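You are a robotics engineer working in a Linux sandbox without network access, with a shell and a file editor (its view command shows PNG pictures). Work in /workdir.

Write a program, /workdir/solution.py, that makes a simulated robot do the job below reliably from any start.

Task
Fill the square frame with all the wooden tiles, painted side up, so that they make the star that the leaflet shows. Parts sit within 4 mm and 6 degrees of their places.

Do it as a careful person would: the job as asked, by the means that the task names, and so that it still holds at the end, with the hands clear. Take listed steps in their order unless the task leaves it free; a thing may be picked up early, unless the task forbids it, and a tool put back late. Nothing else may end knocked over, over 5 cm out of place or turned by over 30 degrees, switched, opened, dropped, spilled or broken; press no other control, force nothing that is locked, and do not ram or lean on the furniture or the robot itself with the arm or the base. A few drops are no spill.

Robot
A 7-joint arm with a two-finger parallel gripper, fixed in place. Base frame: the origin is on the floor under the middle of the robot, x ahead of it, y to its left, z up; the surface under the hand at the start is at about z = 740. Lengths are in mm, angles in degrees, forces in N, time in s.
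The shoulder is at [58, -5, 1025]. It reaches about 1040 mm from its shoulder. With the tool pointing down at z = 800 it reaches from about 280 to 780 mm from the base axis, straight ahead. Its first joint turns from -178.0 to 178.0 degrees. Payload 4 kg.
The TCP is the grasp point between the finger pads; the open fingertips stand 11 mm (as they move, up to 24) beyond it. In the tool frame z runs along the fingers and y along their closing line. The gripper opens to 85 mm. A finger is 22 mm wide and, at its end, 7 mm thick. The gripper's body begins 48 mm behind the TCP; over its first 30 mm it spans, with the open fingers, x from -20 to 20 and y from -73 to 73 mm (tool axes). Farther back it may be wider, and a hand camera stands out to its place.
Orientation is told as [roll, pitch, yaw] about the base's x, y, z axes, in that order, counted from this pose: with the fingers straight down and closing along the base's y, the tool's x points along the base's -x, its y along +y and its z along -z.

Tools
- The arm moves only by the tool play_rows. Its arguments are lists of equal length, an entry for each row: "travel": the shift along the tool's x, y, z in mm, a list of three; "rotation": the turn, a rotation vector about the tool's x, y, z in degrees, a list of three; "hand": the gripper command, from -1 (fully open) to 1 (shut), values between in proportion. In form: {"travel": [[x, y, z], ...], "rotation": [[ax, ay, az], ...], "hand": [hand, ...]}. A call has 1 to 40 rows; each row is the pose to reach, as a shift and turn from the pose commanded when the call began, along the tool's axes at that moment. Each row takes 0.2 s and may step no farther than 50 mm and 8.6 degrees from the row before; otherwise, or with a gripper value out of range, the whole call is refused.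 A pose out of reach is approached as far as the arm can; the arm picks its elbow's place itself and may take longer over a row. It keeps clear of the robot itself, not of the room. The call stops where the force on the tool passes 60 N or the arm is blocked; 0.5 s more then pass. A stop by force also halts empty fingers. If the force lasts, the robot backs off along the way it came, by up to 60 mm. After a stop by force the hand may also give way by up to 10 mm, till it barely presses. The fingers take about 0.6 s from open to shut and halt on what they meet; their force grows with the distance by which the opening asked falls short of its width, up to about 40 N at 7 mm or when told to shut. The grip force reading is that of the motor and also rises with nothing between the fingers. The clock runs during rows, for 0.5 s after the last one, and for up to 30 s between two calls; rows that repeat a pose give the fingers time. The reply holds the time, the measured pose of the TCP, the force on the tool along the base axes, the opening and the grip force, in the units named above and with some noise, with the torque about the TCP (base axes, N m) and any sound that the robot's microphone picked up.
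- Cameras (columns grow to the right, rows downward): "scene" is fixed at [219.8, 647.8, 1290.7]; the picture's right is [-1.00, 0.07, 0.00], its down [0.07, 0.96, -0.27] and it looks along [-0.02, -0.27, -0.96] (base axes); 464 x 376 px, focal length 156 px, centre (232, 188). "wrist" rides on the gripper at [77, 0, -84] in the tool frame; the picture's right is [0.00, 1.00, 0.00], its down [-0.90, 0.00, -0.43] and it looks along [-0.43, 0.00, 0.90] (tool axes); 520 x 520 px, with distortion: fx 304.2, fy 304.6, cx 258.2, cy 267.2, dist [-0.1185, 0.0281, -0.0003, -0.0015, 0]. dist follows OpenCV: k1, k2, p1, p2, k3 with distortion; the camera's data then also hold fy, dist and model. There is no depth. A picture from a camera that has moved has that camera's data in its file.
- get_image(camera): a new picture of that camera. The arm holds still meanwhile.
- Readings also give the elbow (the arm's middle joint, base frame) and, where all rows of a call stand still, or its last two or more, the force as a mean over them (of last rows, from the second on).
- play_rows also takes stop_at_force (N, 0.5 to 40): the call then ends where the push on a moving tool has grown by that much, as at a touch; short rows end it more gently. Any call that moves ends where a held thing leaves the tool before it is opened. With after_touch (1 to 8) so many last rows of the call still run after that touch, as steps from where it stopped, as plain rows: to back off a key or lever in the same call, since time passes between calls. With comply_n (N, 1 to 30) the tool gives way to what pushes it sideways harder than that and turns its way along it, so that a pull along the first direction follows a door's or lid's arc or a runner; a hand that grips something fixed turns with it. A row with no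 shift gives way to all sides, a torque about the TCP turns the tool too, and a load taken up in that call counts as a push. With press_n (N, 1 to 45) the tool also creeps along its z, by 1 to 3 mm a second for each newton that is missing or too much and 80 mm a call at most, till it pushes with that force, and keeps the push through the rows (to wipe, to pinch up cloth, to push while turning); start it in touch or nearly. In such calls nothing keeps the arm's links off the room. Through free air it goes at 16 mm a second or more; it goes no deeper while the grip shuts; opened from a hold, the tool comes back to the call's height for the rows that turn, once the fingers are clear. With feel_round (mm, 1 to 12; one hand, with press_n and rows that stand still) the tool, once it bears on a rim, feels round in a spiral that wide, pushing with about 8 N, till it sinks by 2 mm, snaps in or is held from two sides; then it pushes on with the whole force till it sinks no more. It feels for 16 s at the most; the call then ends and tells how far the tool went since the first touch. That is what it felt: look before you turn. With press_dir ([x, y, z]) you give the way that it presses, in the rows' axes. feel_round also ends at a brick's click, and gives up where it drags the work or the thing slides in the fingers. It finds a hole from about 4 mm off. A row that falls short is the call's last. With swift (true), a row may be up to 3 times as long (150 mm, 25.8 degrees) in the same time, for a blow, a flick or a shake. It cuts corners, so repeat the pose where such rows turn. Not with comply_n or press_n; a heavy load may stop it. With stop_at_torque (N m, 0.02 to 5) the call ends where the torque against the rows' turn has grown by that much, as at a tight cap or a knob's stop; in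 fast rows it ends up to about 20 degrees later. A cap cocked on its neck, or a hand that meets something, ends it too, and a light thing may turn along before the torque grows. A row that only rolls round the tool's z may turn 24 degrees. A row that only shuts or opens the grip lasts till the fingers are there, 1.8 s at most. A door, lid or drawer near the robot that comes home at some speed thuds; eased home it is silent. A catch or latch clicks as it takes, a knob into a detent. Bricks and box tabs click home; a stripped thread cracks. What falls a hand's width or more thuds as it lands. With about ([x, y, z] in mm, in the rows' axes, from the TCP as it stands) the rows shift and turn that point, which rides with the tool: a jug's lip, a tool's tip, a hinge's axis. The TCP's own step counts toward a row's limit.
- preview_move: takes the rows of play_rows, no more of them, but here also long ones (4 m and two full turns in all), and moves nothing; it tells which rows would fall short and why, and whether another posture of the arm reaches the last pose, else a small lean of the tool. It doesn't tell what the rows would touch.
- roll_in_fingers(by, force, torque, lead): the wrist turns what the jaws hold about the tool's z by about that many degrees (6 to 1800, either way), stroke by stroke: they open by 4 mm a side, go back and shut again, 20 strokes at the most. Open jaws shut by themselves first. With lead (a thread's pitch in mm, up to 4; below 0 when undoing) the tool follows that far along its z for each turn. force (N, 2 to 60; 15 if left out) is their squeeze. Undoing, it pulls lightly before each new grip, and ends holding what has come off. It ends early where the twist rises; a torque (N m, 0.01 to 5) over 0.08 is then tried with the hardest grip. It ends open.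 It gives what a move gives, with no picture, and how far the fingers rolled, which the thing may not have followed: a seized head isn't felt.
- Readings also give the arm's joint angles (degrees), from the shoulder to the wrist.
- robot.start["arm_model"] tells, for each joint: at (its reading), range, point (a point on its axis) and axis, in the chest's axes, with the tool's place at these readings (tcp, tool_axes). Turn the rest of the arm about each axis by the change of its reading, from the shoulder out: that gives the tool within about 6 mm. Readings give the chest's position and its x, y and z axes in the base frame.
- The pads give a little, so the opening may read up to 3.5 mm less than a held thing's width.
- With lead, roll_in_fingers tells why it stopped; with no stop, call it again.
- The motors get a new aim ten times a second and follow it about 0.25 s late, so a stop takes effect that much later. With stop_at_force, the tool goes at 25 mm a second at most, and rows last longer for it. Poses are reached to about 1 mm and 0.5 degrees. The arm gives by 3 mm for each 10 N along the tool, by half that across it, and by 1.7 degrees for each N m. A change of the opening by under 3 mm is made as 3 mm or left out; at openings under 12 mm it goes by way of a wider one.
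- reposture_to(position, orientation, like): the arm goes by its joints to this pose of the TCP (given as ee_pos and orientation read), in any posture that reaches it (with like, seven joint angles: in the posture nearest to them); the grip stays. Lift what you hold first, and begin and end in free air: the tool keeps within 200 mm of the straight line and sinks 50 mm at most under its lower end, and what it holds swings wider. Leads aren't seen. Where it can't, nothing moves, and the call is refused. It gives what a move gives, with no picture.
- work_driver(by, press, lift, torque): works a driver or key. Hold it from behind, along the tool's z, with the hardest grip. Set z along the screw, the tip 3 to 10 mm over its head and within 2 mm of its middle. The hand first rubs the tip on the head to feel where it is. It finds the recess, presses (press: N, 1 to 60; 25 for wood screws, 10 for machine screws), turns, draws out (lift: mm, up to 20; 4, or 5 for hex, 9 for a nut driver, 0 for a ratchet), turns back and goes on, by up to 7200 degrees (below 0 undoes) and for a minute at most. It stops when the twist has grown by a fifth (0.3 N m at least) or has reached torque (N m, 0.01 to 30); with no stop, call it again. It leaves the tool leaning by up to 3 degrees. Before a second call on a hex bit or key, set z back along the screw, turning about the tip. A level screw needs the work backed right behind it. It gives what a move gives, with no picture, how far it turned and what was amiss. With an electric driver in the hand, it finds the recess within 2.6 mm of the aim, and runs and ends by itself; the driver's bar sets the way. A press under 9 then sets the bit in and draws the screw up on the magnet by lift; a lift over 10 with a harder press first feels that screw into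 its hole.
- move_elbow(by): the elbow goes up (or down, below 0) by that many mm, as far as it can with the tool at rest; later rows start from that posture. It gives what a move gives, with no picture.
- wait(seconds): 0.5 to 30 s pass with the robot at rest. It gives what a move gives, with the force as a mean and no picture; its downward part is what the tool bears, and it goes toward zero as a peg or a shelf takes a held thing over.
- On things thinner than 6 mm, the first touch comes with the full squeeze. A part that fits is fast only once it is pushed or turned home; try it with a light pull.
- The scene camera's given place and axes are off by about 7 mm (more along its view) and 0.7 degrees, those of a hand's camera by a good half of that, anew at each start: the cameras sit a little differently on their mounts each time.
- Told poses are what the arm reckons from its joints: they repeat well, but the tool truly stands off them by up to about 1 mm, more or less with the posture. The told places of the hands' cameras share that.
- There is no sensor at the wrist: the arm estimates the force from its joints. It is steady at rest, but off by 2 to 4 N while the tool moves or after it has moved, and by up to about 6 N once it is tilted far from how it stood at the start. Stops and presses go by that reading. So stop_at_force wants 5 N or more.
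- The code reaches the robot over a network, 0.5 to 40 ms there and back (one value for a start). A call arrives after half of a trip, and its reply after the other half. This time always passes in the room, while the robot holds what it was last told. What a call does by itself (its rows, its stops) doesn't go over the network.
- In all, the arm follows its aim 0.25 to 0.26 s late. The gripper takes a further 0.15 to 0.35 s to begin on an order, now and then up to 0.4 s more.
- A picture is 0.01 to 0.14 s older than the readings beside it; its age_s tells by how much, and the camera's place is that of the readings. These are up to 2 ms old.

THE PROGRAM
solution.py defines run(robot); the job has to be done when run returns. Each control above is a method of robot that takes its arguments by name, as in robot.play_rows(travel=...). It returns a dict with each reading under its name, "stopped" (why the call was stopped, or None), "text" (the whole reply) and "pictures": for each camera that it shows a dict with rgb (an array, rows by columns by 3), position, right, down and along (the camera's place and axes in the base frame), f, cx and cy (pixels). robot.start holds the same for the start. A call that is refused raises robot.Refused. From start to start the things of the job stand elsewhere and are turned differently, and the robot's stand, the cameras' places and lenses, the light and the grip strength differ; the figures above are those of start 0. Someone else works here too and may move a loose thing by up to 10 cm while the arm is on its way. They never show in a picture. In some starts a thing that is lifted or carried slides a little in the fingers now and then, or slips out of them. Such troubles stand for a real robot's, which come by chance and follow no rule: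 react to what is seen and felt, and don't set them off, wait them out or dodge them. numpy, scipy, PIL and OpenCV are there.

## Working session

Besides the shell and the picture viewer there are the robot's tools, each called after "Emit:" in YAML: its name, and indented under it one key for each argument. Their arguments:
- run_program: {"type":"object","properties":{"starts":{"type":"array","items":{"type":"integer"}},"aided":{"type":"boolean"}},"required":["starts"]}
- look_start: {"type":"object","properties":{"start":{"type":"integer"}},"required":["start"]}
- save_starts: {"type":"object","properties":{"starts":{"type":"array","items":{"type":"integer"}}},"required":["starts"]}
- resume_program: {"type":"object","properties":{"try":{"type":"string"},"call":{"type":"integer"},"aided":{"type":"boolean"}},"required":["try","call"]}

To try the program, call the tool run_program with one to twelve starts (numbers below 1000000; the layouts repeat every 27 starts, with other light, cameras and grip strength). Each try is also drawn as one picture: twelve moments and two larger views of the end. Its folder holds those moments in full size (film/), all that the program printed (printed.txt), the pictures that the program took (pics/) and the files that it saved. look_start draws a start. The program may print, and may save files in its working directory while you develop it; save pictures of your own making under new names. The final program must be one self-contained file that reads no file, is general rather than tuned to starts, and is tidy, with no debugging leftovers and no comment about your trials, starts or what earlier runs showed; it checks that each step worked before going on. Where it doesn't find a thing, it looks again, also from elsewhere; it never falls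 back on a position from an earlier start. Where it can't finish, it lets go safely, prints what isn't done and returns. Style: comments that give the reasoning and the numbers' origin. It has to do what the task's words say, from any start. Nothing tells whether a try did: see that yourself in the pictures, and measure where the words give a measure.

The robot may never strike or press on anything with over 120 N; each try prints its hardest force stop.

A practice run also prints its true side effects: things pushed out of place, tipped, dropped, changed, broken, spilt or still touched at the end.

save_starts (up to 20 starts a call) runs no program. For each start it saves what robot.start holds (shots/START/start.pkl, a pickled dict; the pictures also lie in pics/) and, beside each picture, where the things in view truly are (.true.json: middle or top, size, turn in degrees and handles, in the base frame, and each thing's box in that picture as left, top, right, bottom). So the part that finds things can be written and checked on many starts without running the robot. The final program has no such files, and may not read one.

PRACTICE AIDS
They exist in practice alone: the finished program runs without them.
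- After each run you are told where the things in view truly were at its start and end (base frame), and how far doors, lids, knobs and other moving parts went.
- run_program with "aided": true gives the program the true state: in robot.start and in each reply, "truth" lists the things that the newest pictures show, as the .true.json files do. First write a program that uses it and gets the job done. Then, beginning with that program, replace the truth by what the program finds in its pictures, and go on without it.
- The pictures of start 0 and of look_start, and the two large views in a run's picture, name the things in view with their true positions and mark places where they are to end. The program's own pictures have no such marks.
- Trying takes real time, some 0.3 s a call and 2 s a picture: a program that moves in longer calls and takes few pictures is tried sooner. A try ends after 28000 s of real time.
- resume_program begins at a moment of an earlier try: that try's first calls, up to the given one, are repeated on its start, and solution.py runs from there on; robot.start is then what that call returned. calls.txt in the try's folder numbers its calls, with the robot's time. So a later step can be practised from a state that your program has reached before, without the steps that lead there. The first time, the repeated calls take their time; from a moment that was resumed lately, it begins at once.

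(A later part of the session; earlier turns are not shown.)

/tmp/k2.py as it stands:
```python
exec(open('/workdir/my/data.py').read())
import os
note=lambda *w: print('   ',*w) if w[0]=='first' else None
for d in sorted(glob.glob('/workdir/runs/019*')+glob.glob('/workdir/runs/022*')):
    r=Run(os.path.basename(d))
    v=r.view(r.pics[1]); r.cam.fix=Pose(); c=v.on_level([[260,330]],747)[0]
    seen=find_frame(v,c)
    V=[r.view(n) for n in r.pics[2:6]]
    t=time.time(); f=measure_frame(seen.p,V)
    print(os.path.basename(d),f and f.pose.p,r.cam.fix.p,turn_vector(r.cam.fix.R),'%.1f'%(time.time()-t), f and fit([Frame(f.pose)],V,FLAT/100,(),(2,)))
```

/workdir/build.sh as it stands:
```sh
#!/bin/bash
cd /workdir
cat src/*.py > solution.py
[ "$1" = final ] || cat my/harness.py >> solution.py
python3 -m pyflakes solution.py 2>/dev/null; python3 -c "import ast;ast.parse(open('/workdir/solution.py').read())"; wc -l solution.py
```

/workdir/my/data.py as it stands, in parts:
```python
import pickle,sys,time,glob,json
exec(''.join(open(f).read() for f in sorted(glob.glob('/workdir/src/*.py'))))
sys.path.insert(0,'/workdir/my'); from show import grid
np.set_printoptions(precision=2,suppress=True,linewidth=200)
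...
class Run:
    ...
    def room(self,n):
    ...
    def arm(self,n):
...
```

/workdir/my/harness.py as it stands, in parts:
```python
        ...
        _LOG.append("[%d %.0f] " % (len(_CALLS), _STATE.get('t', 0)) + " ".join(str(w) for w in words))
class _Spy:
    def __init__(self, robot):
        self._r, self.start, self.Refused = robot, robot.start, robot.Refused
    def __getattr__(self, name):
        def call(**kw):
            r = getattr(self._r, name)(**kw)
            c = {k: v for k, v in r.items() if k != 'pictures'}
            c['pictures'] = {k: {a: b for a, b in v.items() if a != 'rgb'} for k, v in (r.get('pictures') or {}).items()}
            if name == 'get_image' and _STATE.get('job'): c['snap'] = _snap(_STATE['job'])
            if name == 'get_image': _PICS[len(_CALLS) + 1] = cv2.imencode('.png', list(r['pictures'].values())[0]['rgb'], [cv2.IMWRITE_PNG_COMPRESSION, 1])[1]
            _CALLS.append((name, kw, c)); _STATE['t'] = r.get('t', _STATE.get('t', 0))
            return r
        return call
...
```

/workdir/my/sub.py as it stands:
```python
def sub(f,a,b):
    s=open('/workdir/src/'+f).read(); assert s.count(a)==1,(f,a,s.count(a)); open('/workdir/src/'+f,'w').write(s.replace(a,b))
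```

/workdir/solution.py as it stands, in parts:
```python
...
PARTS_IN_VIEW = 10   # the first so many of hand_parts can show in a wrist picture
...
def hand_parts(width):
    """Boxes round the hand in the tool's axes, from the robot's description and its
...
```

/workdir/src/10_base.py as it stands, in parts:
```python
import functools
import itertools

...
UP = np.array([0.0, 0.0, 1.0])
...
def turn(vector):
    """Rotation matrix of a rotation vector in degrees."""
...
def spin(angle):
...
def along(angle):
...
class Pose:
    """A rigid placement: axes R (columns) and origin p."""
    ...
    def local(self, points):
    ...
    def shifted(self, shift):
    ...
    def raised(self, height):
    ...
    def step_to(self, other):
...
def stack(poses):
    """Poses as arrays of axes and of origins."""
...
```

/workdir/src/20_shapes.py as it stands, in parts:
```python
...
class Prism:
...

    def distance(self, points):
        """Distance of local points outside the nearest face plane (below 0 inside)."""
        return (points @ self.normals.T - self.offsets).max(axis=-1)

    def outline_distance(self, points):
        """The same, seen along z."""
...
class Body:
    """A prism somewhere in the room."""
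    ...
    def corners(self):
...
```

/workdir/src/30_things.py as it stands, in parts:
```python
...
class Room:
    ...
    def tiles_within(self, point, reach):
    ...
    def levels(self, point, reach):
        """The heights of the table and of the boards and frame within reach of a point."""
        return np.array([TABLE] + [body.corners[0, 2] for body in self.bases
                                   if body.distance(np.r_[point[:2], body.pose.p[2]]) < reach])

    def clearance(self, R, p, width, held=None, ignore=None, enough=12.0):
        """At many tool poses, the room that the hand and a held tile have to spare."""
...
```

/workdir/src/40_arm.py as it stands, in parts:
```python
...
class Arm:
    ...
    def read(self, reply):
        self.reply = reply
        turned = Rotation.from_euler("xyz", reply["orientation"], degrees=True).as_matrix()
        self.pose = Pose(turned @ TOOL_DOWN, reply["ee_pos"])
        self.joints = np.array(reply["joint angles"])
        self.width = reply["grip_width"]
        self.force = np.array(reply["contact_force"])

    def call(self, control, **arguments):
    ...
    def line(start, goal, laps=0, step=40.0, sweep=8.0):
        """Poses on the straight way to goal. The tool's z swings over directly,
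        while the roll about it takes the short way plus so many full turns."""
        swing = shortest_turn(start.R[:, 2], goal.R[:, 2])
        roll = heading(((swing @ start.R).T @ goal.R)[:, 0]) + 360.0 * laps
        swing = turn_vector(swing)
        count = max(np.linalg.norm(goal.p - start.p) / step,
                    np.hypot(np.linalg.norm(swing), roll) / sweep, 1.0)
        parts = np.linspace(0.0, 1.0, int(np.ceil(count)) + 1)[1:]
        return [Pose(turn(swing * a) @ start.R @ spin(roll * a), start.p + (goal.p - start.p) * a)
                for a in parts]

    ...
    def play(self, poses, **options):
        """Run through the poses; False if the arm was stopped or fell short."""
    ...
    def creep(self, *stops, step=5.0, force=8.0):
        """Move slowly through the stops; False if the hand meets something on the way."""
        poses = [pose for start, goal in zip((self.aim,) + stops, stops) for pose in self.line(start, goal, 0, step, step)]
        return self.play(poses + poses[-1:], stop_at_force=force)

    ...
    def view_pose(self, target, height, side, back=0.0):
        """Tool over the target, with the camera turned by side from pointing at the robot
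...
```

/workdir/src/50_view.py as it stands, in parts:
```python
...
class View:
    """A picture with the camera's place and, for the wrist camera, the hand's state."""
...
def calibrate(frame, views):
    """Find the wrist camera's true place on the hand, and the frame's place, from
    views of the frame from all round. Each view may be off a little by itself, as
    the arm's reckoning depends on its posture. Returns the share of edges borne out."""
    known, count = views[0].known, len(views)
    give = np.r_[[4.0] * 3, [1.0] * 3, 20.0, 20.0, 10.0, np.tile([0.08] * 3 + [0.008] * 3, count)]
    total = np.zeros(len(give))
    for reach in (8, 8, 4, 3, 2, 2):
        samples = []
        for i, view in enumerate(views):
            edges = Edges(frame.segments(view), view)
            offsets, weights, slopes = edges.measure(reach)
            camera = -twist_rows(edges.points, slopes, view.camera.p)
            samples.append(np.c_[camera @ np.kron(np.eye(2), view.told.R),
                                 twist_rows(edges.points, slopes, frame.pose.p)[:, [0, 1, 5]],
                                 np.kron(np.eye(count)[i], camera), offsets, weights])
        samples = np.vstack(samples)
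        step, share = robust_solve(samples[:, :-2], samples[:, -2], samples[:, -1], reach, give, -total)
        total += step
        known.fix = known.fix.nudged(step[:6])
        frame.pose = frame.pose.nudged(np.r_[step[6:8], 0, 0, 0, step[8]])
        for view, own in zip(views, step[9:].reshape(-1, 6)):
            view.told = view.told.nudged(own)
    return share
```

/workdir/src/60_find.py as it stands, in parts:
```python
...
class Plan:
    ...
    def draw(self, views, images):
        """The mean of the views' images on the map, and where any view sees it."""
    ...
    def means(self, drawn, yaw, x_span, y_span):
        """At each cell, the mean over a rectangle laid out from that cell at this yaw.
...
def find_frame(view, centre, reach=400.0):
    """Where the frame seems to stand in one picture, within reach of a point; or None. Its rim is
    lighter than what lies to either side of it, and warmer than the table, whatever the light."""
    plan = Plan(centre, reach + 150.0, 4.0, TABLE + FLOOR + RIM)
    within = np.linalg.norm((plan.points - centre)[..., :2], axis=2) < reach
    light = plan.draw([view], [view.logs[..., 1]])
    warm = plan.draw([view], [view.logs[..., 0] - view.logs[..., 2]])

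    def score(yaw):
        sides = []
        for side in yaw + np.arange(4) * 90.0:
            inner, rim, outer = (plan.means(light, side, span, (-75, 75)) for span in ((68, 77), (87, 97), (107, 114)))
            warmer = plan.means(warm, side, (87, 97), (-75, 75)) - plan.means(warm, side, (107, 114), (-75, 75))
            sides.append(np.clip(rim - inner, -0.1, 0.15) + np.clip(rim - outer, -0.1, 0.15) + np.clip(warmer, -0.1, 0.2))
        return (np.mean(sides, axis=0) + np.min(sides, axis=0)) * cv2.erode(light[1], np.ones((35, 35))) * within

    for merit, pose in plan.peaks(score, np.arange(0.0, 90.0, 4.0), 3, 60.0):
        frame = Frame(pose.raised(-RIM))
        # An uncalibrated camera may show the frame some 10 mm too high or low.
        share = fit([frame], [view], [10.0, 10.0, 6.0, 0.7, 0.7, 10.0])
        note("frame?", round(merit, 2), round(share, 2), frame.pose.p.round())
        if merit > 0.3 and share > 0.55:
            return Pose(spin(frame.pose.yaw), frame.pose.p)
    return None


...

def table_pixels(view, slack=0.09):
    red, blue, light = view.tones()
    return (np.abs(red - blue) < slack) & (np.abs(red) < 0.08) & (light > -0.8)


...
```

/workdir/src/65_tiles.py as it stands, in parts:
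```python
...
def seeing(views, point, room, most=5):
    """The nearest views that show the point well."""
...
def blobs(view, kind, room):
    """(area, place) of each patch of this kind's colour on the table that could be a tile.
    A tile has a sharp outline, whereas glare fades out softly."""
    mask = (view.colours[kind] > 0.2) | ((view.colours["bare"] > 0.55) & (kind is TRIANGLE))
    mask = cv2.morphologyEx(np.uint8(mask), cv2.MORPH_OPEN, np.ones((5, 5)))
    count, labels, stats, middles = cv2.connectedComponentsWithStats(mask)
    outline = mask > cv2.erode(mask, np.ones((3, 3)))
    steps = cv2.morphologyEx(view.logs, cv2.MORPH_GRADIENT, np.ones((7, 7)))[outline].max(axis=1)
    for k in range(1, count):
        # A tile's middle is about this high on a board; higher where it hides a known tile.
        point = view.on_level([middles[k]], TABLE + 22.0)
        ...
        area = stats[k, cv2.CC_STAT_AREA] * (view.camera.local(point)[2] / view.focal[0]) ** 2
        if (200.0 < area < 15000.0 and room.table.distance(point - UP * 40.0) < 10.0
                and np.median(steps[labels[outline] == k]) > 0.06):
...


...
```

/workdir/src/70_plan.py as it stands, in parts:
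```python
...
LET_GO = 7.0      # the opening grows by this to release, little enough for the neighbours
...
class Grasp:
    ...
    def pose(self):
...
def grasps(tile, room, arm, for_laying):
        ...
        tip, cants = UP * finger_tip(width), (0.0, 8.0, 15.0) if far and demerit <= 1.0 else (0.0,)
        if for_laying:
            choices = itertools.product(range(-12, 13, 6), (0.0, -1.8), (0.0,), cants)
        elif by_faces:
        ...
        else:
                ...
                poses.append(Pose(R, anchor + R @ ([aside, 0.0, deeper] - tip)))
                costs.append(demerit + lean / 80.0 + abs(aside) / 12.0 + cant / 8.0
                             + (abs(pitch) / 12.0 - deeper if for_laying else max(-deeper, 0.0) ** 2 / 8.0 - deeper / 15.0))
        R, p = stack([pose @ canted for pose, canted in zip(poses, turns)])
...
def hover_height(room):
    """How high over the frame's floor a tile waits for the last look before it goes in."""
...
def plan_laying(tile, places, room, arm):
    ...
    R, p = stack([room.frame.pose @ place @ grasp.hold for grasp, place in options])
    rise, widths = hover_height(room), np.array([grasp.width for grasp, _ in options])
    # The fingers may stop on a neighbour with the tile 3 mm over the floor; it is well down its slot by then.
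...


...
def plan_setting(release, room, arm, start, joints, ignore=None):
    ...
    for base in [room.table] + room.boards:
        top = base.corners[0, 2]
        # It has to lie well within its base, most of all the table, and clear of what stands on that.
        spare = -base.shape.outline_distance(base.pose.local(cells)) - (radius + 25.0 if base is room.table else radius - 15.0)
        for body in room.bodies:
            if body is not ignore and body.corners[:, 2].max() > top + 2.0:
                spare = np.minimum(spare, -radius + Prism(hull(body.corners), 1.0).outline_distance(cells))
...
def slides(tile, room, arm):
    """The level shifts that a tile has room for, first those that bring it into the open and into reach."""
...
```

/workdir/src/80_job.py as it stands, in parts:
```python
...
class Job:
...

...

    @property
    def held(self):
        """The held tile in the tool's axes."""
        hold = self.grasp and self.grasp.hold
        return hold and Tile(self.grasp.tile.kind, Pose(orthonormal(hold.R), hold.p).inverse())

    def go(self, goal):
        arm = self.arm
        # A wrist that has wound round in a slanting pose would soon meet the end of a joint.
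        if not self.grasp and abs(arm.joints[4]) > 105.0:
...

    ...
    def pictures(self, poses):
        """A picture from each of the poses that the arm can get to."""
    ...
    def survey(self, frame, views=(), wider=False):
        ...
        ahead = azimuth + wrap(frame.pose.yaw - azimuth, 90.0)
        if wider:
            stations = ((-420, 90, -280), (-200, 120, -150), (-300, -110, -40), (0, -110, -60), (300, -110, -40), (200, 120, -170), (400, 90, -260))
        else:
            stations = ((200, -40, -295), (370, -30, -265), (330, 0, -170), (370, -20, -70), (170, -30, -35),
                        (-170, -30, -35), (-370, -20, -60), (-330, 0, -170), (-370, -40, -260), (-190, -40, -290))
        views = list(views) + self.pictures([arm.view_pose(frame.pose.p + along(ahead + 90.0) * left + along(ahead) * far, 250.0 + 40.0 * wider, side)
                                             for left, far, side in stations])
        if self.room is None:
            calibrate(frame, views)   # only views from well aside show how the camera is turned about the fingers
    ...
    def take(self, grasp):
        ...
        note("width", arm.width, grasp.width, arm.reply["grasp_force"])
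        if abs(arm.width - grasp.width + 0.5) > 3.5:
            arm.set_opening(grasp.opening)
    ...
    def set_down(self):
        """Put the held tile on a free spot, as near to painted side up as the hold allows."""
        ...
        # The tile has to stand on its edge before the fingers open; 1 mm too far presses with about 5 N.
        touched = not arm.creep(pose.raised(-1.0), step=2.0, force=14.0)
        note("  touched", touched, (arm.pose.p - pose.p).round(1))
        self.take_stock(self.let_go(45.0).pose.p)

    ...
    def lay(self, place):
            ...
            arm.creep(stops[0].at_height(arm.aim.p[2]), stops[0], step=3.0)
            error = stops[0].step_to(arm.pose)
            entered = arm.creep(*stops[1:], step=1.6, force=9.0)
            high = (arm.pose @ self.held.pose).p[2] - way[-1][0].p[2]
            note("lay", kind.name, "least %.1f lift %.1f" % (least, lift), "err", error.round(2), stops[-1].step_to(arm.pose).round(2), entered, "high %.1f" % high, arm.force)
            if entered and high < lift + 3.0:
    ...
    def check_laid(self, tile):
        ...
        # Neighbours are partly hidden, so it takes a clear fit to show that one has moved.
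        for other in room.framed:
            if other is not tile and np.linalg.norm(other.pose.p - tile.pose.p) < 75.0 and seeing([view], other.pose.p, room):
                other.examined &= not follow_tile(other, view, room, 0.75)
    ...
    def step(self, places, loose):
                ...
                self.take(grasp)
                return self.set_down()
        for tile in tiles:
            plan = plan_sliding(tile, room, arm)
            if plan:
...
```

View /workdir/my/a.png

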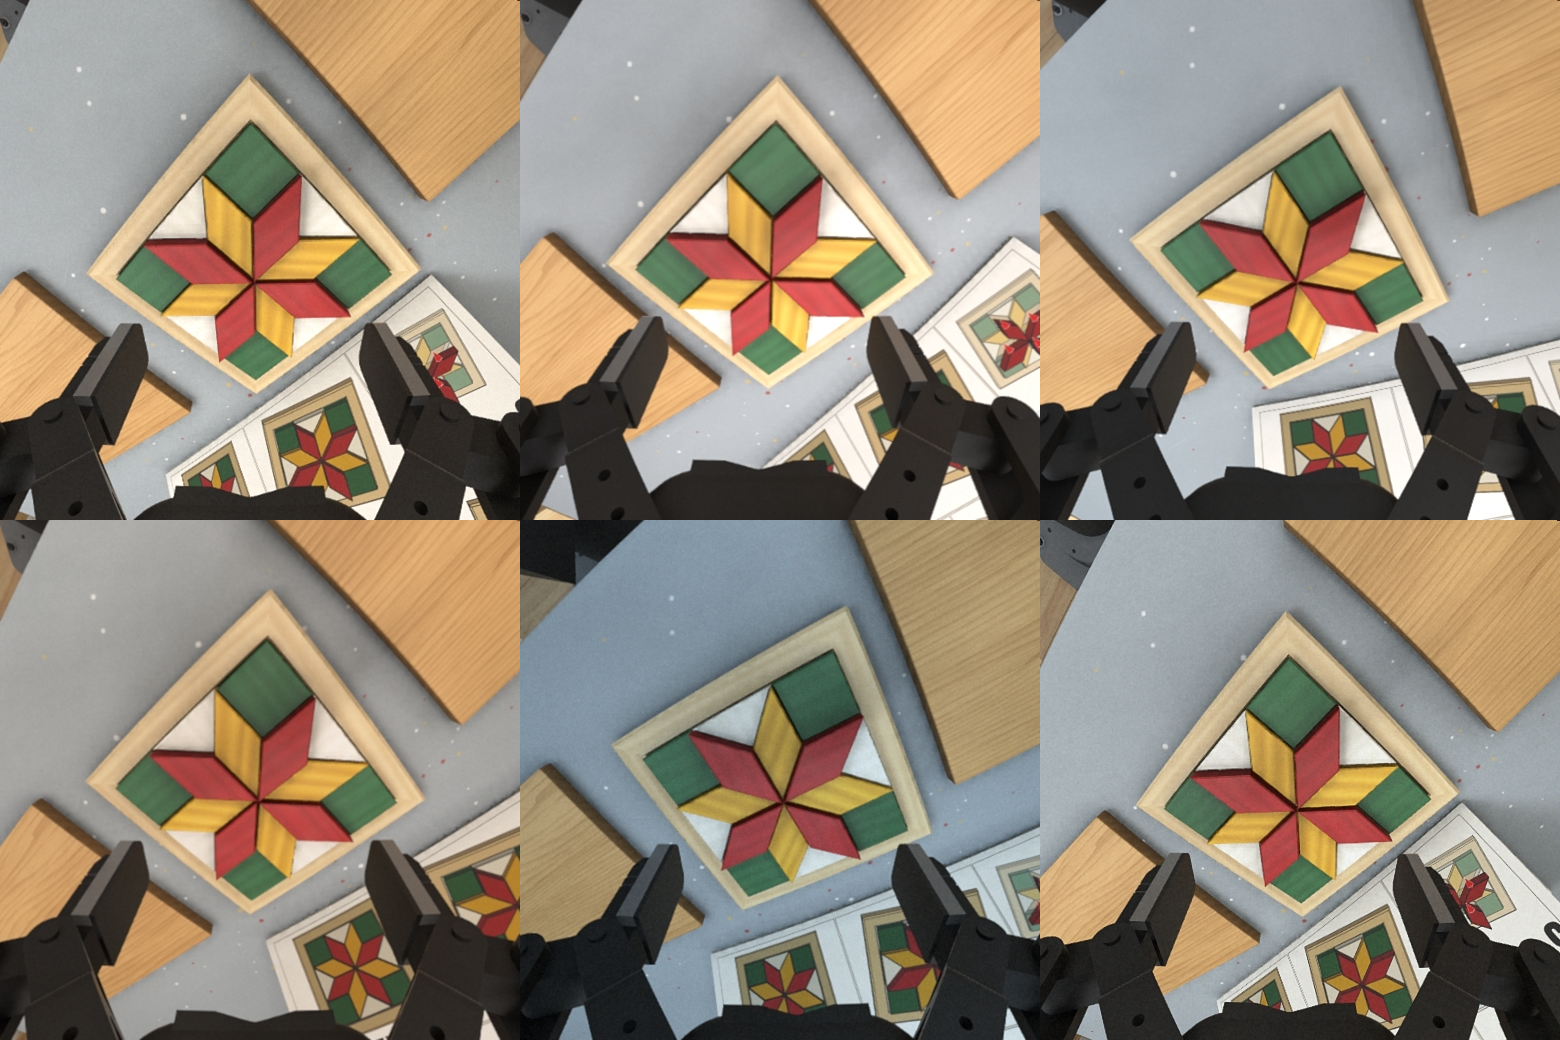

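```bash
cd /workdir && cp -r src src_before_tidy && grep -n "note(" src/*.py | cut -c1-130; echo; awk 'length>120 && !/note\(/ {print FILENAME":"FNR": "$0}' src/*.py
```

```text
src/10_base.py:16:def note(*words):
src/60_find.py:65:        note("frame?", round(merit, 2), round(share, 2), frame.pose.p.round())
src/60_find.py:83:    note("first", answer.round(1))
src/60_find.py:120:        note("board?", round(merit, 2), round(share, 2), board.pose.p.round(1), round(board.pose.yaw, 1))
src/60_find.py:144:    note("leaflet?", round(merit, 2), foot.p.round(), round(foot.yaw, 1))
src/65_tiles.py:177:    note("tile?", kind.name, seed.round(), len(views), "share %.2f area %.0f" % (share, area), tile.pose.p.rou
src/65_tiles.py:261:    note("  follow", tile.kind.name[:5], "%.2f %.2f" % (share, colour), before.step_to(tile.pose).round(2))
src/65_tiles.py:277:    note("frame share %.2f %.2f" % (joint, share), before[0].step_to(room.frame.pose).round(2))
src/65_tiles.py:297:    note("held %.2f %.2f" % (share, slid_share), *[np.r_[(d := start.step_to(t.pose))[:3] @ axes, d[3:] @ axes
src/70_plan.py:260:            note("fetch: cost %.1f, of it release %.1f, fall %.0f" % (costs[i], release.cost, release.fall), gr
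src/80_job.py:28:            note("unwind", arm.joints)
src/80_job.py:53:                    note("skipped a view:", trouble)
src/80_job.py:84:                note("camera", self.camera.fix.p.round(2), "frame", frame.pose.p.round(1), round(frame.pose.yaw, 
src/80_job.py:181:        note("take", tile.kind.name, tile.pose.p.round(1), "tilt %.0f cost %.1f" % (tile.tilt, grasp.cost), gras
src/80_job.py:190:        note("width", arm.width, grasp.width, arm.reply["grasp_force"])
src/80_job.py:235:        note("set down", pose.p.round(), "fall %.0f cost %.1f" % (release.fall, release.cost), release.down.roun
src/80_job.py:240:        note("  touched", touched, (arm.pose.p - pose.p).round(1))
src/80_job.py:246:        note("slide", tile.kind.name, tile.pose.p.round(1), shift.round(), pose.R[:, 2].round(2), dragging)
src/80_job.py:295:            note("lay", kind.name, "least %.1f lift %.1f" % (least, lift), "err", error.round(2), stops[-1].step
src/80_job.py:385:                note("trouble:", trouble)
src/80_job.py:429:                note("TROUBLE:", trouble)
src/80_job.py:440:            note("trouble:", trouble)

src/20_shapes.py:28:         self.wires = np.vstack([np.linspace(self.corners[a], self.corners[b], 12) for a, b, _, _ in self.edges if a < b])
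src/30_things.py:138:         bodies = [(body, body.corners[:, 2].max(), 8.0 * (body is self.leaflet)) for body in self.bodies if body is not ignore]
src/40_arm.py:139:         poses = [pose for start, goal in zip((self.aim,) + stops, stops) for pose in self.line(start, goal, 0, step, step)]
src/50_view.py:31:         self.fingers = [Body(part.shape, tool @ part.pose) for part in hand_parts(width)[:PARTS_IN_VIEW]] if tool else []
src/60_find.py:58:             sides.append(np.clip(rim - inner, -0.1, 0.15) + np.clip(rim - outer, -0.1, 0.15) + np.clip(warmer, -0.1, 0.2))
src/60_find.py:112:         return plan.means(wood, yaw, (-x, x), (-y, y)) + np.mean(rims, axis=0) / 2 - 2 * plan.means(table, yaw, (-x, x), (-y, y))
src/65_tiles.py:40:         maps[key] = cv2.morphologyEx(np.where(doubt, np.minimum(maps[key], 0), maps[key]), cv2.MORPH_OPEN, np.ones((5, 5)))
src/70_plan.py:61:                              + (abs(pitch) / 12.0 - deeper if for_laying else max(-deeper, 0.0) ** 2 / 8.0 - deeper / 15.0))
src/70_plan.py:128:     spare = np.minimum.reduce([room.clearance(R, p + 3.0 * UP, widths[0] + more, ignore=tile) for more in (0.0, LET_GO)])
src/70_plan.py:149:     SLANTS = np.array([turn(along(angle) * lean) @ UP for angle in range(0, 360, 15) for lean in np.arange(3.0, 79.0, 2.5)])
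src/70_plan.py:164:         cost = self.TO_GO[np.minimum(face, 2)] + fall / 40.0 + drop / 5.0 + np.maximum(18.0 - sure, 0.0) / 4.0 + (1.0 - downs[:, 2]) / 2.0
src/70_plan.py:217:         spare = -base.shape.outline_distance(base.pose.local(cells)) - (radius + 25.0 if base is room.table else radius - 15.0)
src/70_plan.py:290:     for shift, dragging, side in itertools.product(slides(tile, room, arm), (False, True), (-90, -270, -135, -225, -180)):
src/80_job.py:39:         view = View(self.robot.get_image(camera="wrist")["pictures"]["wrist"], self.camera, self.arm.pose, round(self.arm.width))
src/80_job.py:95:             stations = ((-420, 90, -280), (-200, 120, -150), (-300, -110, -40), (0, -110, -60), (300, -110, -40), (200, 120, -170), (400, 90, -260))
src/80_job.py:99:         views = list(views) + self.pictures([arm.view_pose(frame.pose.p + along(ahead + 90.0) * left + along(ahead) * far, 250.0 + 40.0 * wider, side)
src/80_job.py:251:             arm.play(arm.line(arm.aim, arm.aim.shifted(shift), 0, 2.5), press_n=6.0, press_dir=(-UP @ arm.aim.R).tolist())
src/80_job.py:283:             clear = np.minimum(*[room.clearance(*stack([home.raised(z) for z in lifts]), grasp.width + more) for more in (0.0, LET_GO)])
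src/80_job.py:317:             if other is not tile and np.linalg.norm(other.pose.p - tile.pose.p) < 75.0 and seeing([view], other.pose.p, room):
src/80_job.py:364:         beside = [other for other in room.tiles if other not in tiles and min(other.distance(tile.pose.p) for tile in tiles) < 45.0]
```

```bash
cd /workdir && cat > /tmp/e4.py <<'E'
exec(open('/workdir/my/sub.py').read())
sub('10_base.py','import functools\n','''"""Lay the leaflet's star: 16 wooden tiles, painted side up, in a square frame.

The frame is found with the scene camera and then serves as the target on which
the wrist camera is calibrated. A survey with that camera gives a model of the table:
boards, leaflet and the pose of each tile, fitted to its colours and edges. Every move
is checked against that model before it is made.

The tiles go in in the leaflet's order, which is also low before tall: each is held by
its top few millimetres, so the fingers stay over its neighbours. A tile that lies on
its side or back, or can't be held that way, is first set down on a free spot so that
it tips over as needed. There is a look before each grasp, before and after each tile
goes in, and at the end. When anything is not as expected, the hand is emptied, the
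tiles are looked for anew, and the work goes on from what is then seen.

Lengths are in mm, angles in degrees, forces in N. Costs only rank choices: 1 is a
noticeable drawback, and each term is scaled by the amount that is about that bad.
"""

import functools
''')
sub('10_base.py','''def note(*words):
    """Progress line for whoever watches the job."""
    print(*words)


''','')
sub('20_shapes.py','''        self.wires = np.vstack([np.linspace(self.corners[a], self.corners[b], 12) for a, b, _, _ in self.edges if a < b])''',
'''        self.wires = np.vstack([np.linspace(*self.corners[[a, b]], 12) for a, b, _, _ in self.edges if a < b])''')
sub('30_things.py','''        bodies = [(body, body.corners[:, 2].max(), 8.0 * (body is self.leaflet)) for body in self.bodies if body is not ignore]''',
'''        # The leaflet is only found to some 8 mm, and a touch would shift it.
        bodies = [(body, body.top, 8.0 * (body is self.leaflet)) for body in self.bodies if body is not ignore]''')
sub('20_shapes.py','''    def distance(self, points):
        return self.shape.distance(self.pose.local(points))
''','''    @property
    def top(self):
        return self.corners[:, 2].max()

    def distance(self, points):
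        return self.shape.distance(self.pose.local(points))
''')
import re,glob
for f in glob.glob('/workdir/src/*.py'):
    s=open(f).read()
    s2=re.sub(r'\b(body|tile|other)\.corners\[:, 2\]\.max\(\)',r'\1.top',s)
    s2=s2.replace('body.corners[0, 2]','body.top').replace('base.corners[0, 2]','base.top')
    open(f,'w').write(s2)
sub('40_arm.py','''        poses = [pose for start, goal in zip((self.aim,) + stops, stops) for pose in self.line(start, goal, 0, step, step)]''',
'''        poses = [pose for a, b in zip((self.aim,) + stops, stops) for pose in self.line(a, b, 0, step, step)]''')
sub('40_arm.py','''        """Move slowly through the stops; False if the hand meets something on the way."""''',
'''        """Move slowly through the stops; False if the hand meets something on the way.
        The force reading is off by up to 4 N in motion, so it takes twice that to tell a touch."""''')
sub('40_arm.py','''        while the roll about it takes the short way plus so many full turns."""''',
'''        while the roll about it takes the short way plus so many full turns.
        A row may step 50 mm and 8.6 degrees at most."""''')
sub('50_view.py','''        self.fingers = [Body(part.shape, tool @ part.pose) for part in hand_parts(width)[:PARTS_IN_VIEW]] if tool else []''',
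'''        parts = hand_parts(width)[:PARTS_IN_VIEW] if tool else []
        self.fingers = [Body(part.shape, tool @ part.pose) for part in parts]''')
sub('50_view.py','''    give = np.r_[[4.0] * 3''','''    # The unknowns: the camera's shift and turn (told to be off by some 4 mm and half a degree),
    # the frame's x, y and yaw, and each view's own error, held tight as its many samples err alike.
    give = np.r_[[4.0] * 3''')
sub('60_find.py','''            inner, rim, outer = (plan.means(light, side, span, (-75, 75)) for span in ((68, 77), (87, 97), (107, 114)))
            warmer = plan.means(warm, side, (87, 97), (-75, 75)) - plan.means(warm, side, (107, 114), (-75, 75))
            sides.append(np.clip(rim - inner, -0.1, 0.15) + np.clip(rim - outer, -0.1, 0.15) + np.clip(warmer, -0.1, 0.2))
''','''            inner, rim, outer = (plan.means(light, side, span, (-75, 75)) for span in strips)
            warmer = np.subtract(*(plan.means(warm, side, span, (-75, 75)) for span in strips[1:]))
            # Capped, so that one strong contrast can't make up for the others.
            sides.append(np.clip([rim - inner, rim - outer], -0.1, 0.15).sum(axis=0) + np.clip(warmer, -0.1, 0.2))
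''')
sub('60_find.py','''    warm = plan.draw([view], [view.logs[..., 0] - view.logs[..., 2]])
''','''    warm = plan.draw([view], [view.logs[..., 0] - view.logs[..., 2]])
    strips = ((68, 77), (87, 97), (107, 114))   # inside, on and outside the rim
''')
sub('60_find.py','''        return plan.means(wood, yaw, (-x, x), (-y, y)) + np.mean(rims, axis=0) / 2 - 2 * plan.means(table, yaw, (-x, x), (-y, y))''',
'''        wooden, bare = (plan.means(drawn, yaw, (-x, x), (-y, y)) for drawn in (wood, table))
        return wooden + np.mean(rims, axis=0) / 2 - 2 * bare''')
sub('60_find.py','''def table_pixels(view, slack=0.09):
''','''def table_pixels(view, slack=0.09):
    """Pixels of the table's hue, in light or shade. White paint is about 0.1 warmer."""
''')
sub('65_tiles.py','''        maps[key] = cv2.morphologyEx(np.where(doubt, np.minimum(maps[key], 0), maps[key]), cv2.MORPH_OPEN, np.ones((5, 5)))''',
'''        image = np.where(doubt, np.minimum(maps[key], 0), maps[key])
        maps[key] = cv2.morphologyEx(image, cv2.MORPH_OPEN, np.ones((5, 5)))''')
sub('65_tiles.py','''        if (200.0 < area < 15000.0 and''','''        # From a fifth of a triangle to a heap of tiles.
        if (200.0 < area < 15000.0 and''')
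sub('70_plan.py','''                costs.append(demerit + lean / 80.0 + abs(aside) / 12.0 + cant / 8.0
                             + (abs(pitch) / 12.0 - deeper if for_laying else max(-deeper, 0.0) ** 2 / 8.0 - deeper / 15.0))''',
'''                seat = abs(pitch) / 12.0 - deeper if for_laying else max(-deeper, 0.0) ** 2 / 8.0 - deeper / 15.0
                costs.append(demerit + seat + lean / 80.0 + abs(aside) / 12.0 + cant / 8.0)''')
sub('70_plan.py','''        if for_laying:
            choices''','''        # The choices: pitch about the closing line, extra depth, shift along the pads, and cant.
        if for_laying:
            choices''')
sub('70_plan.py','''    rise, widths = hover_height(room), np.array([grasp.width for grasp, _ in options])''','''    rise, width = hover_height(room), options[0][0].width''')
sub('70_plan.py','''    spare = np.minimum.reduce([room.clearance(R, p + 3.0 * UP, widths[0] + more, ignore=tile) for more in (0.0, LET_GO)])
    free = room.clearance(R, p + rise * UP, widths[0], ignore=tile, enough=25.0)''','''    spare = np.minimum(*[room.clearance(R, p + 3.0 * UP, width + more, ignore=tile) for more in (0.0, LET_GO)])
    free = room.clearance(R, p + rise * UP, width, ignore=tile, enough=25.0)''')
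sub('70_plan.py','''    SLANTS = np.array([turn(along(angle) * lean) @ UP for angle in range(0, 360, 15) for lean in np.arange(3.0, 79.0, 2.5)])''',
'''    SLANTS = np.array([turn(along(angle) * lean) @ UP
                       for angle in range(0, 360, 15) for lean in np.arange(3.0, 79.0, 2.5)])''')
sub('70_plan.py','''        cost = self.TO_GO[np.minimum(face, 2)] + fall / 40.0 + drop / 5.0 + np.maximum(18.0 - sure, 0.0) / 4.0 + (1.0 - downs[:, 2]) / 2.0''',
'''        cost = (self.TO_GO[np.minimum(face, 2)] + fall / 40.0 + drop / 5.0
                + np.maximum(18.0 - sure, 0.0) / 4.0 + (1.0 - downs[:, 2]) / 2.0)''')
sub('70_plan.py','''        top = base.top
        # It has to lie well within its base, most of all the table, and clear of what stands on that.
        spare = -base.shape.outline_distance(base.pose.local(cells)) - (radius + 25.0 if base is room.table else radius - 15.0)
''','''        # It has to lie well within its base, most of all the table, and clear of what stands on that.
        top, border = base.top, radius + (25.0 if base is room.table else -15.0)
        spare = -base.shape.outline_distance(base.pose.local(cells)) - border
''')
sub('70_plan.py','''    for shift, dragging, side in itertools.product(slides(tile, room, arm), (False, True), (-90, -270, -135, -225, -180)):''',
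'''    sides = (-90, -270, -135, -225, -180)
    for shift, dragging, side in itertools.product(slides(tile, room, arm), (False, True), sides):''')
sub('80_job.py','''        view = View(self.robot.get_image(camera="wrist")["pictures"]["wrist"], self.camera, self.arm.pose, round(self.arm.width))''',
'''        picture = self.robot.get_image(camera="wrist")["pictures"]["wrist"]
        view = View(picture, self.camera, self.arm.pose, round(self.arm.width))''')
sub('80_job.py','''        if wider:
            stations = ((-420, 90, -280), (-200, 120, -150), (-300, -110, -40), (0, -110, -60), (300, -110, -40), (200, 120, -170), (400, 90, -260))
        else:
            stations = ((200, -40, -295), (370, -30, -265), (330, 0, -170), (370, -20, -70), (170, -30, -35),
                        (-170, -30, -35), (-370, -20, -60), (-330, 0, -170), (-370, -40, -260), (-190, -40, -290))
        views = list(views) + self.pictures([arm.view_pose(frame.pose.p + along(ahead + 90.0) * left + along(ahead) * far, 250.0 + 40.0 * wider, side)
                                             for left, far, side in stations])
''','''        # Each station is so far to the left of the frame and beyond it, with the camera to that side.
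        # A picture covers some 500 mm, so each part of the table shows in several, from different sides.
        if wider:
            stations = ((-420, 90, -280), (-200, 120, -150), (-300, -110, -40), (0, -110, -60),
                        (300, -110, -40), (200, 120, -170), (400, 90, -260))
        else:
            stations = ((200, -40, -295), (370, -30, -265), (330, 0, -170), (370, -20, -70), (170, -30, -35),
                        (-170, -30, -35), (-370, -20, -60), (-330, 0, -170), (-370, -40, -260), (-190, -40, -290))
        origin, height = Pose(spin(ahead), frame.pose.p), 290.0 if wider else 250.0
        views = list(views) + self.pictures([arm.view_pose(origin([far, left, 0.0]), height, side)
                                             for left, far, side in stations])
''')
sub('80_job.py','''            arm.play(arm.line(arm.aim, arm.aim.shifted(shift), 0, 2.5), press_n=6.0, press_dir=(-UP @ arm.aim.R).tolist())''',
'''            down = (-UP @ arm.aim.R).tolist()
            arm.play(arm.line(arm.aim, arm.aim.shifted(shift), 0, 2.5), press_n=6.0, press_dir=down)''')
sub('80_job.py','''            clear = np.minimum(*[room.clearance(*stack([home.raised(z) for z in lifts]), grasp.width + more) for more in (0.0, LET_GO)])''',
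'''            R, p = stack([home.raised(z) for z in lifts])
            clear = np.minimum(room.clearance(R, p, grasp.width), room.clearance(R, p, grasp.width + LET_GO))''')
sub('80_job.py','''        for other in room.framed:
            if other is not tile and np.linalg.norm(other.pose.p - tile.pose.p) < 75.0 and seeing([view], other.pose.p, room):''',
'''        for other in room.tiles_within(tile.pose.p, 75.0):
            if other is not tile and other in room.framed and seeing([view], other.pose.p, room):''')
sub('80_job.py','''        beside = [other for other in room.tiles if other not in tiles and min(other.distance(tile.pose.p) for tile in tiles) < 45.0]''',
'''        beside = [other for other in room.tiles
                  if other not in tiles and any(other.distance(tile.pose.p) < 45.0 for tile in tiles)]''')
sub('80_job.py','note("skipped a view:", trouble)','print("Leaving out a view:", trouble)')
sub('80_job.py','''                self.set_down()
            except Trouble as trouble:
                note("trouble:", trouble)''','''                self.set_down()
            except Trouble as trouble:
                print("Could not set the tile aside:", trouble)''')
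sub('80_job.py','note("TROUBLE:", trouble)','print("Looking again:", trouble)')
sub('80_job.py','''            note("trouble:", trouble)''','''            print("Could not put the tile back:", trouble)''')
sub('80_job.py','''        touched = not arm.creep(pose.raised(-1.0), step=2.0, force=14.0)
        note("  touched", touched, (arm.pose.p - pose.p).round(1))
''','''        arm.creep(pose.raised(-1.0), step=2.0, force=14.0)
''')
sub('80_job.py','''            error = stops[0].step_to(arm.pose)
''','')
sub('80_job.py','''"err", error.round(2), stops[-1]''','''"err", stops[-1]''')
sub('80_job.py','''        if abs(arm.width - grasp.width + 0.5) > 3.5:''','''        # The pads give by up to 3.5 mm; any other opening means an empty or crooked grip.
        if abs(arm.width - grasp.width + 0.5) > 3.5:''')
sub('80_job.py','''        # A wrist that has wound round in a slanting pose would soon meet the end of a joint.''','''        # A wrist that has wound round in a slanting pose would soon meet the end of its fifth joint.''')
E
python3 /tmp/e4.py && python3 - <<'E'
s=open('/workdir/my/harness.py').read()
s=s.replace("class _Spy:","""_print = print
def print(*w):
    if str(w[0]).startswith('Looking again'): note('TROUBLE:', *w[1:])
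    elif str(w[0]).startswith(('Leaving', 'Could')): note('trouble:', *w)
    else: _print(*w)
class _Spy:""")
open('/workdir/my/harness.py','w').write(s)
s=open('/workdir/my/data.py').read()
s=s.replace("sys.path.insert","note=print\nsys.path.insert",1)
open('/workdir/my/data.py','w').write(s)
open('/workdir/build.sh','w').write('''#!/bin/bash
cd /workdir
if [ "$1" = final ]; then cat src/*.py | grep -v '^ *note(' > solution.py; else cat src/*.py my/harness.py > solution.py; fi
python3 -m pyflakes solution.py 2>/dev/null; python3 -c "import ast;ast.parse(open('/workdir/solution.py').read())"; wc -l solution.py
''')
E
./build.sh final; awk 'length>120 {print FNR": "$0}' solution.py; grep -n "note\b" solution.py; grep -n -i "start [0-9]\|trial\|run 0\|debug\|earlier run" solution.py; python3 -c "import pyflakes" ; ./build.sh dev; python3 /tmp/k2.py 2>&1 | tail -3
```

```text
2043 solution.py
2112 solution.py
022_start224 [433.9  372.62 747.5 ] [ 5.84  2.61 -6.07] [-0.27 -0.17 -0.56] 5.1 0.9887876664330764
    first [291.1 430.9   2.2  -0.6   3.4]
022_start225 [291.14 430.84 747.5 ] [2.39 0.35 3.48] [ 0.23 -0.03 -0.15] 4.7 0.9963583394027676Traceback (most recent call last):
  File "<string>", line 1, in <module>
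    import pyflakes
ModuleNotFoundError: No module named 'pyflakes'
```

```bash
cd /workdir && ./build.sh final && cp solution.py /tmp/final.py && ./build.sh dev && cat > my/lint.py <<'E'
import ast,builtins,sys,re,collections
src=open(sys.argv[1]).read(); tree=ast.parse(src)
glob={n.id for n in ast.walk(tree) if isinstance(n,ast.Name) and isinstance(n.ctx,ast.Store)}|{n.name for n in ast.walk(tree) if isinstance(n,(ast.FunctionDef,ast.ClassDef))}
top={'np','cv2','functools','itertools','Rotation'}|set(dir(builtins))
for n in tree.body:
    if isinstance(n,(ast.FunctionDef,ast.ClassDef)): top.add(n.name)
    elif isinstance(n,ast.Assign): top|={x.id for t in n.targets for x in ast.walk(t) if isinstance(x,ast.Name)}
funcs=[n for n in tree.body if isinstance(n,ast.FunctionDef)]+[m for n in tree.body if isinstance(n,ast.ClassDef) for m in n.body if isinstance(m,ast.FunctionDef)]
for f in funcs:
    st={n.id for n in ast.walk(f) if isinstance(n,ast.Name) and isinstance(n.ctx,ast.Store)}|{a.arg for n in ast.walk(f) if isinstance(n,ast.arguments) for a in n.args+n.kwonlyargs+[x for x in (n.vararg,n.kwarg) if x]}|{n.name for n in ast.walk(f) if isinstance(n,(ast.FunctionDef,ast.ExceptHandler)) and n is not f}
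    ld={n.id for n in ast.walk(f) if isinstance(n,ast.Name) and isinstance(n.ctx,ast.Load)}
    if ld-st-top: print(f.name,'undefined',ld-st-top)
    if st-ld-{'_','self',None}: print(f.name,'unused',st-ld-{'_','self',None})
words=collections.Counter(re.findall(r'\w+',src))
print('once:',[f.name for f in funcs if words[f.name]<2],[t for t in top if t in glob and words[t]<2])
attrs={n.attr for n in ast.walk(tree) if isinstance(n,ast.Attribute) and isinstance(n.ctx,ast.Store)}-{n.attr for n in ast.walk(tree) if isinstance(n,ast.Attribute) and isinstance(n.ctx,ast.Load)}
print('attrs never read',attrs)
E
python3 my/lint.py /tmp/final.py
```

```text
2043 solution.py
2112 solution.py
once: ['run', '__matmul__'] ['run']
attrs never read {'force'}
```

```bash
cd /workdir && python3 - <<'E'
exec(open('/workdir/my/sub.py').read())
sub('40_arm.py','''        self.force = np.array(reply["contact_force"])
''','')
sub('80_job.py','% high, arm.force)','% high, arm.reply["contact_force"])')
E
./build.sh dev
```

```text
2111 solution.py
```

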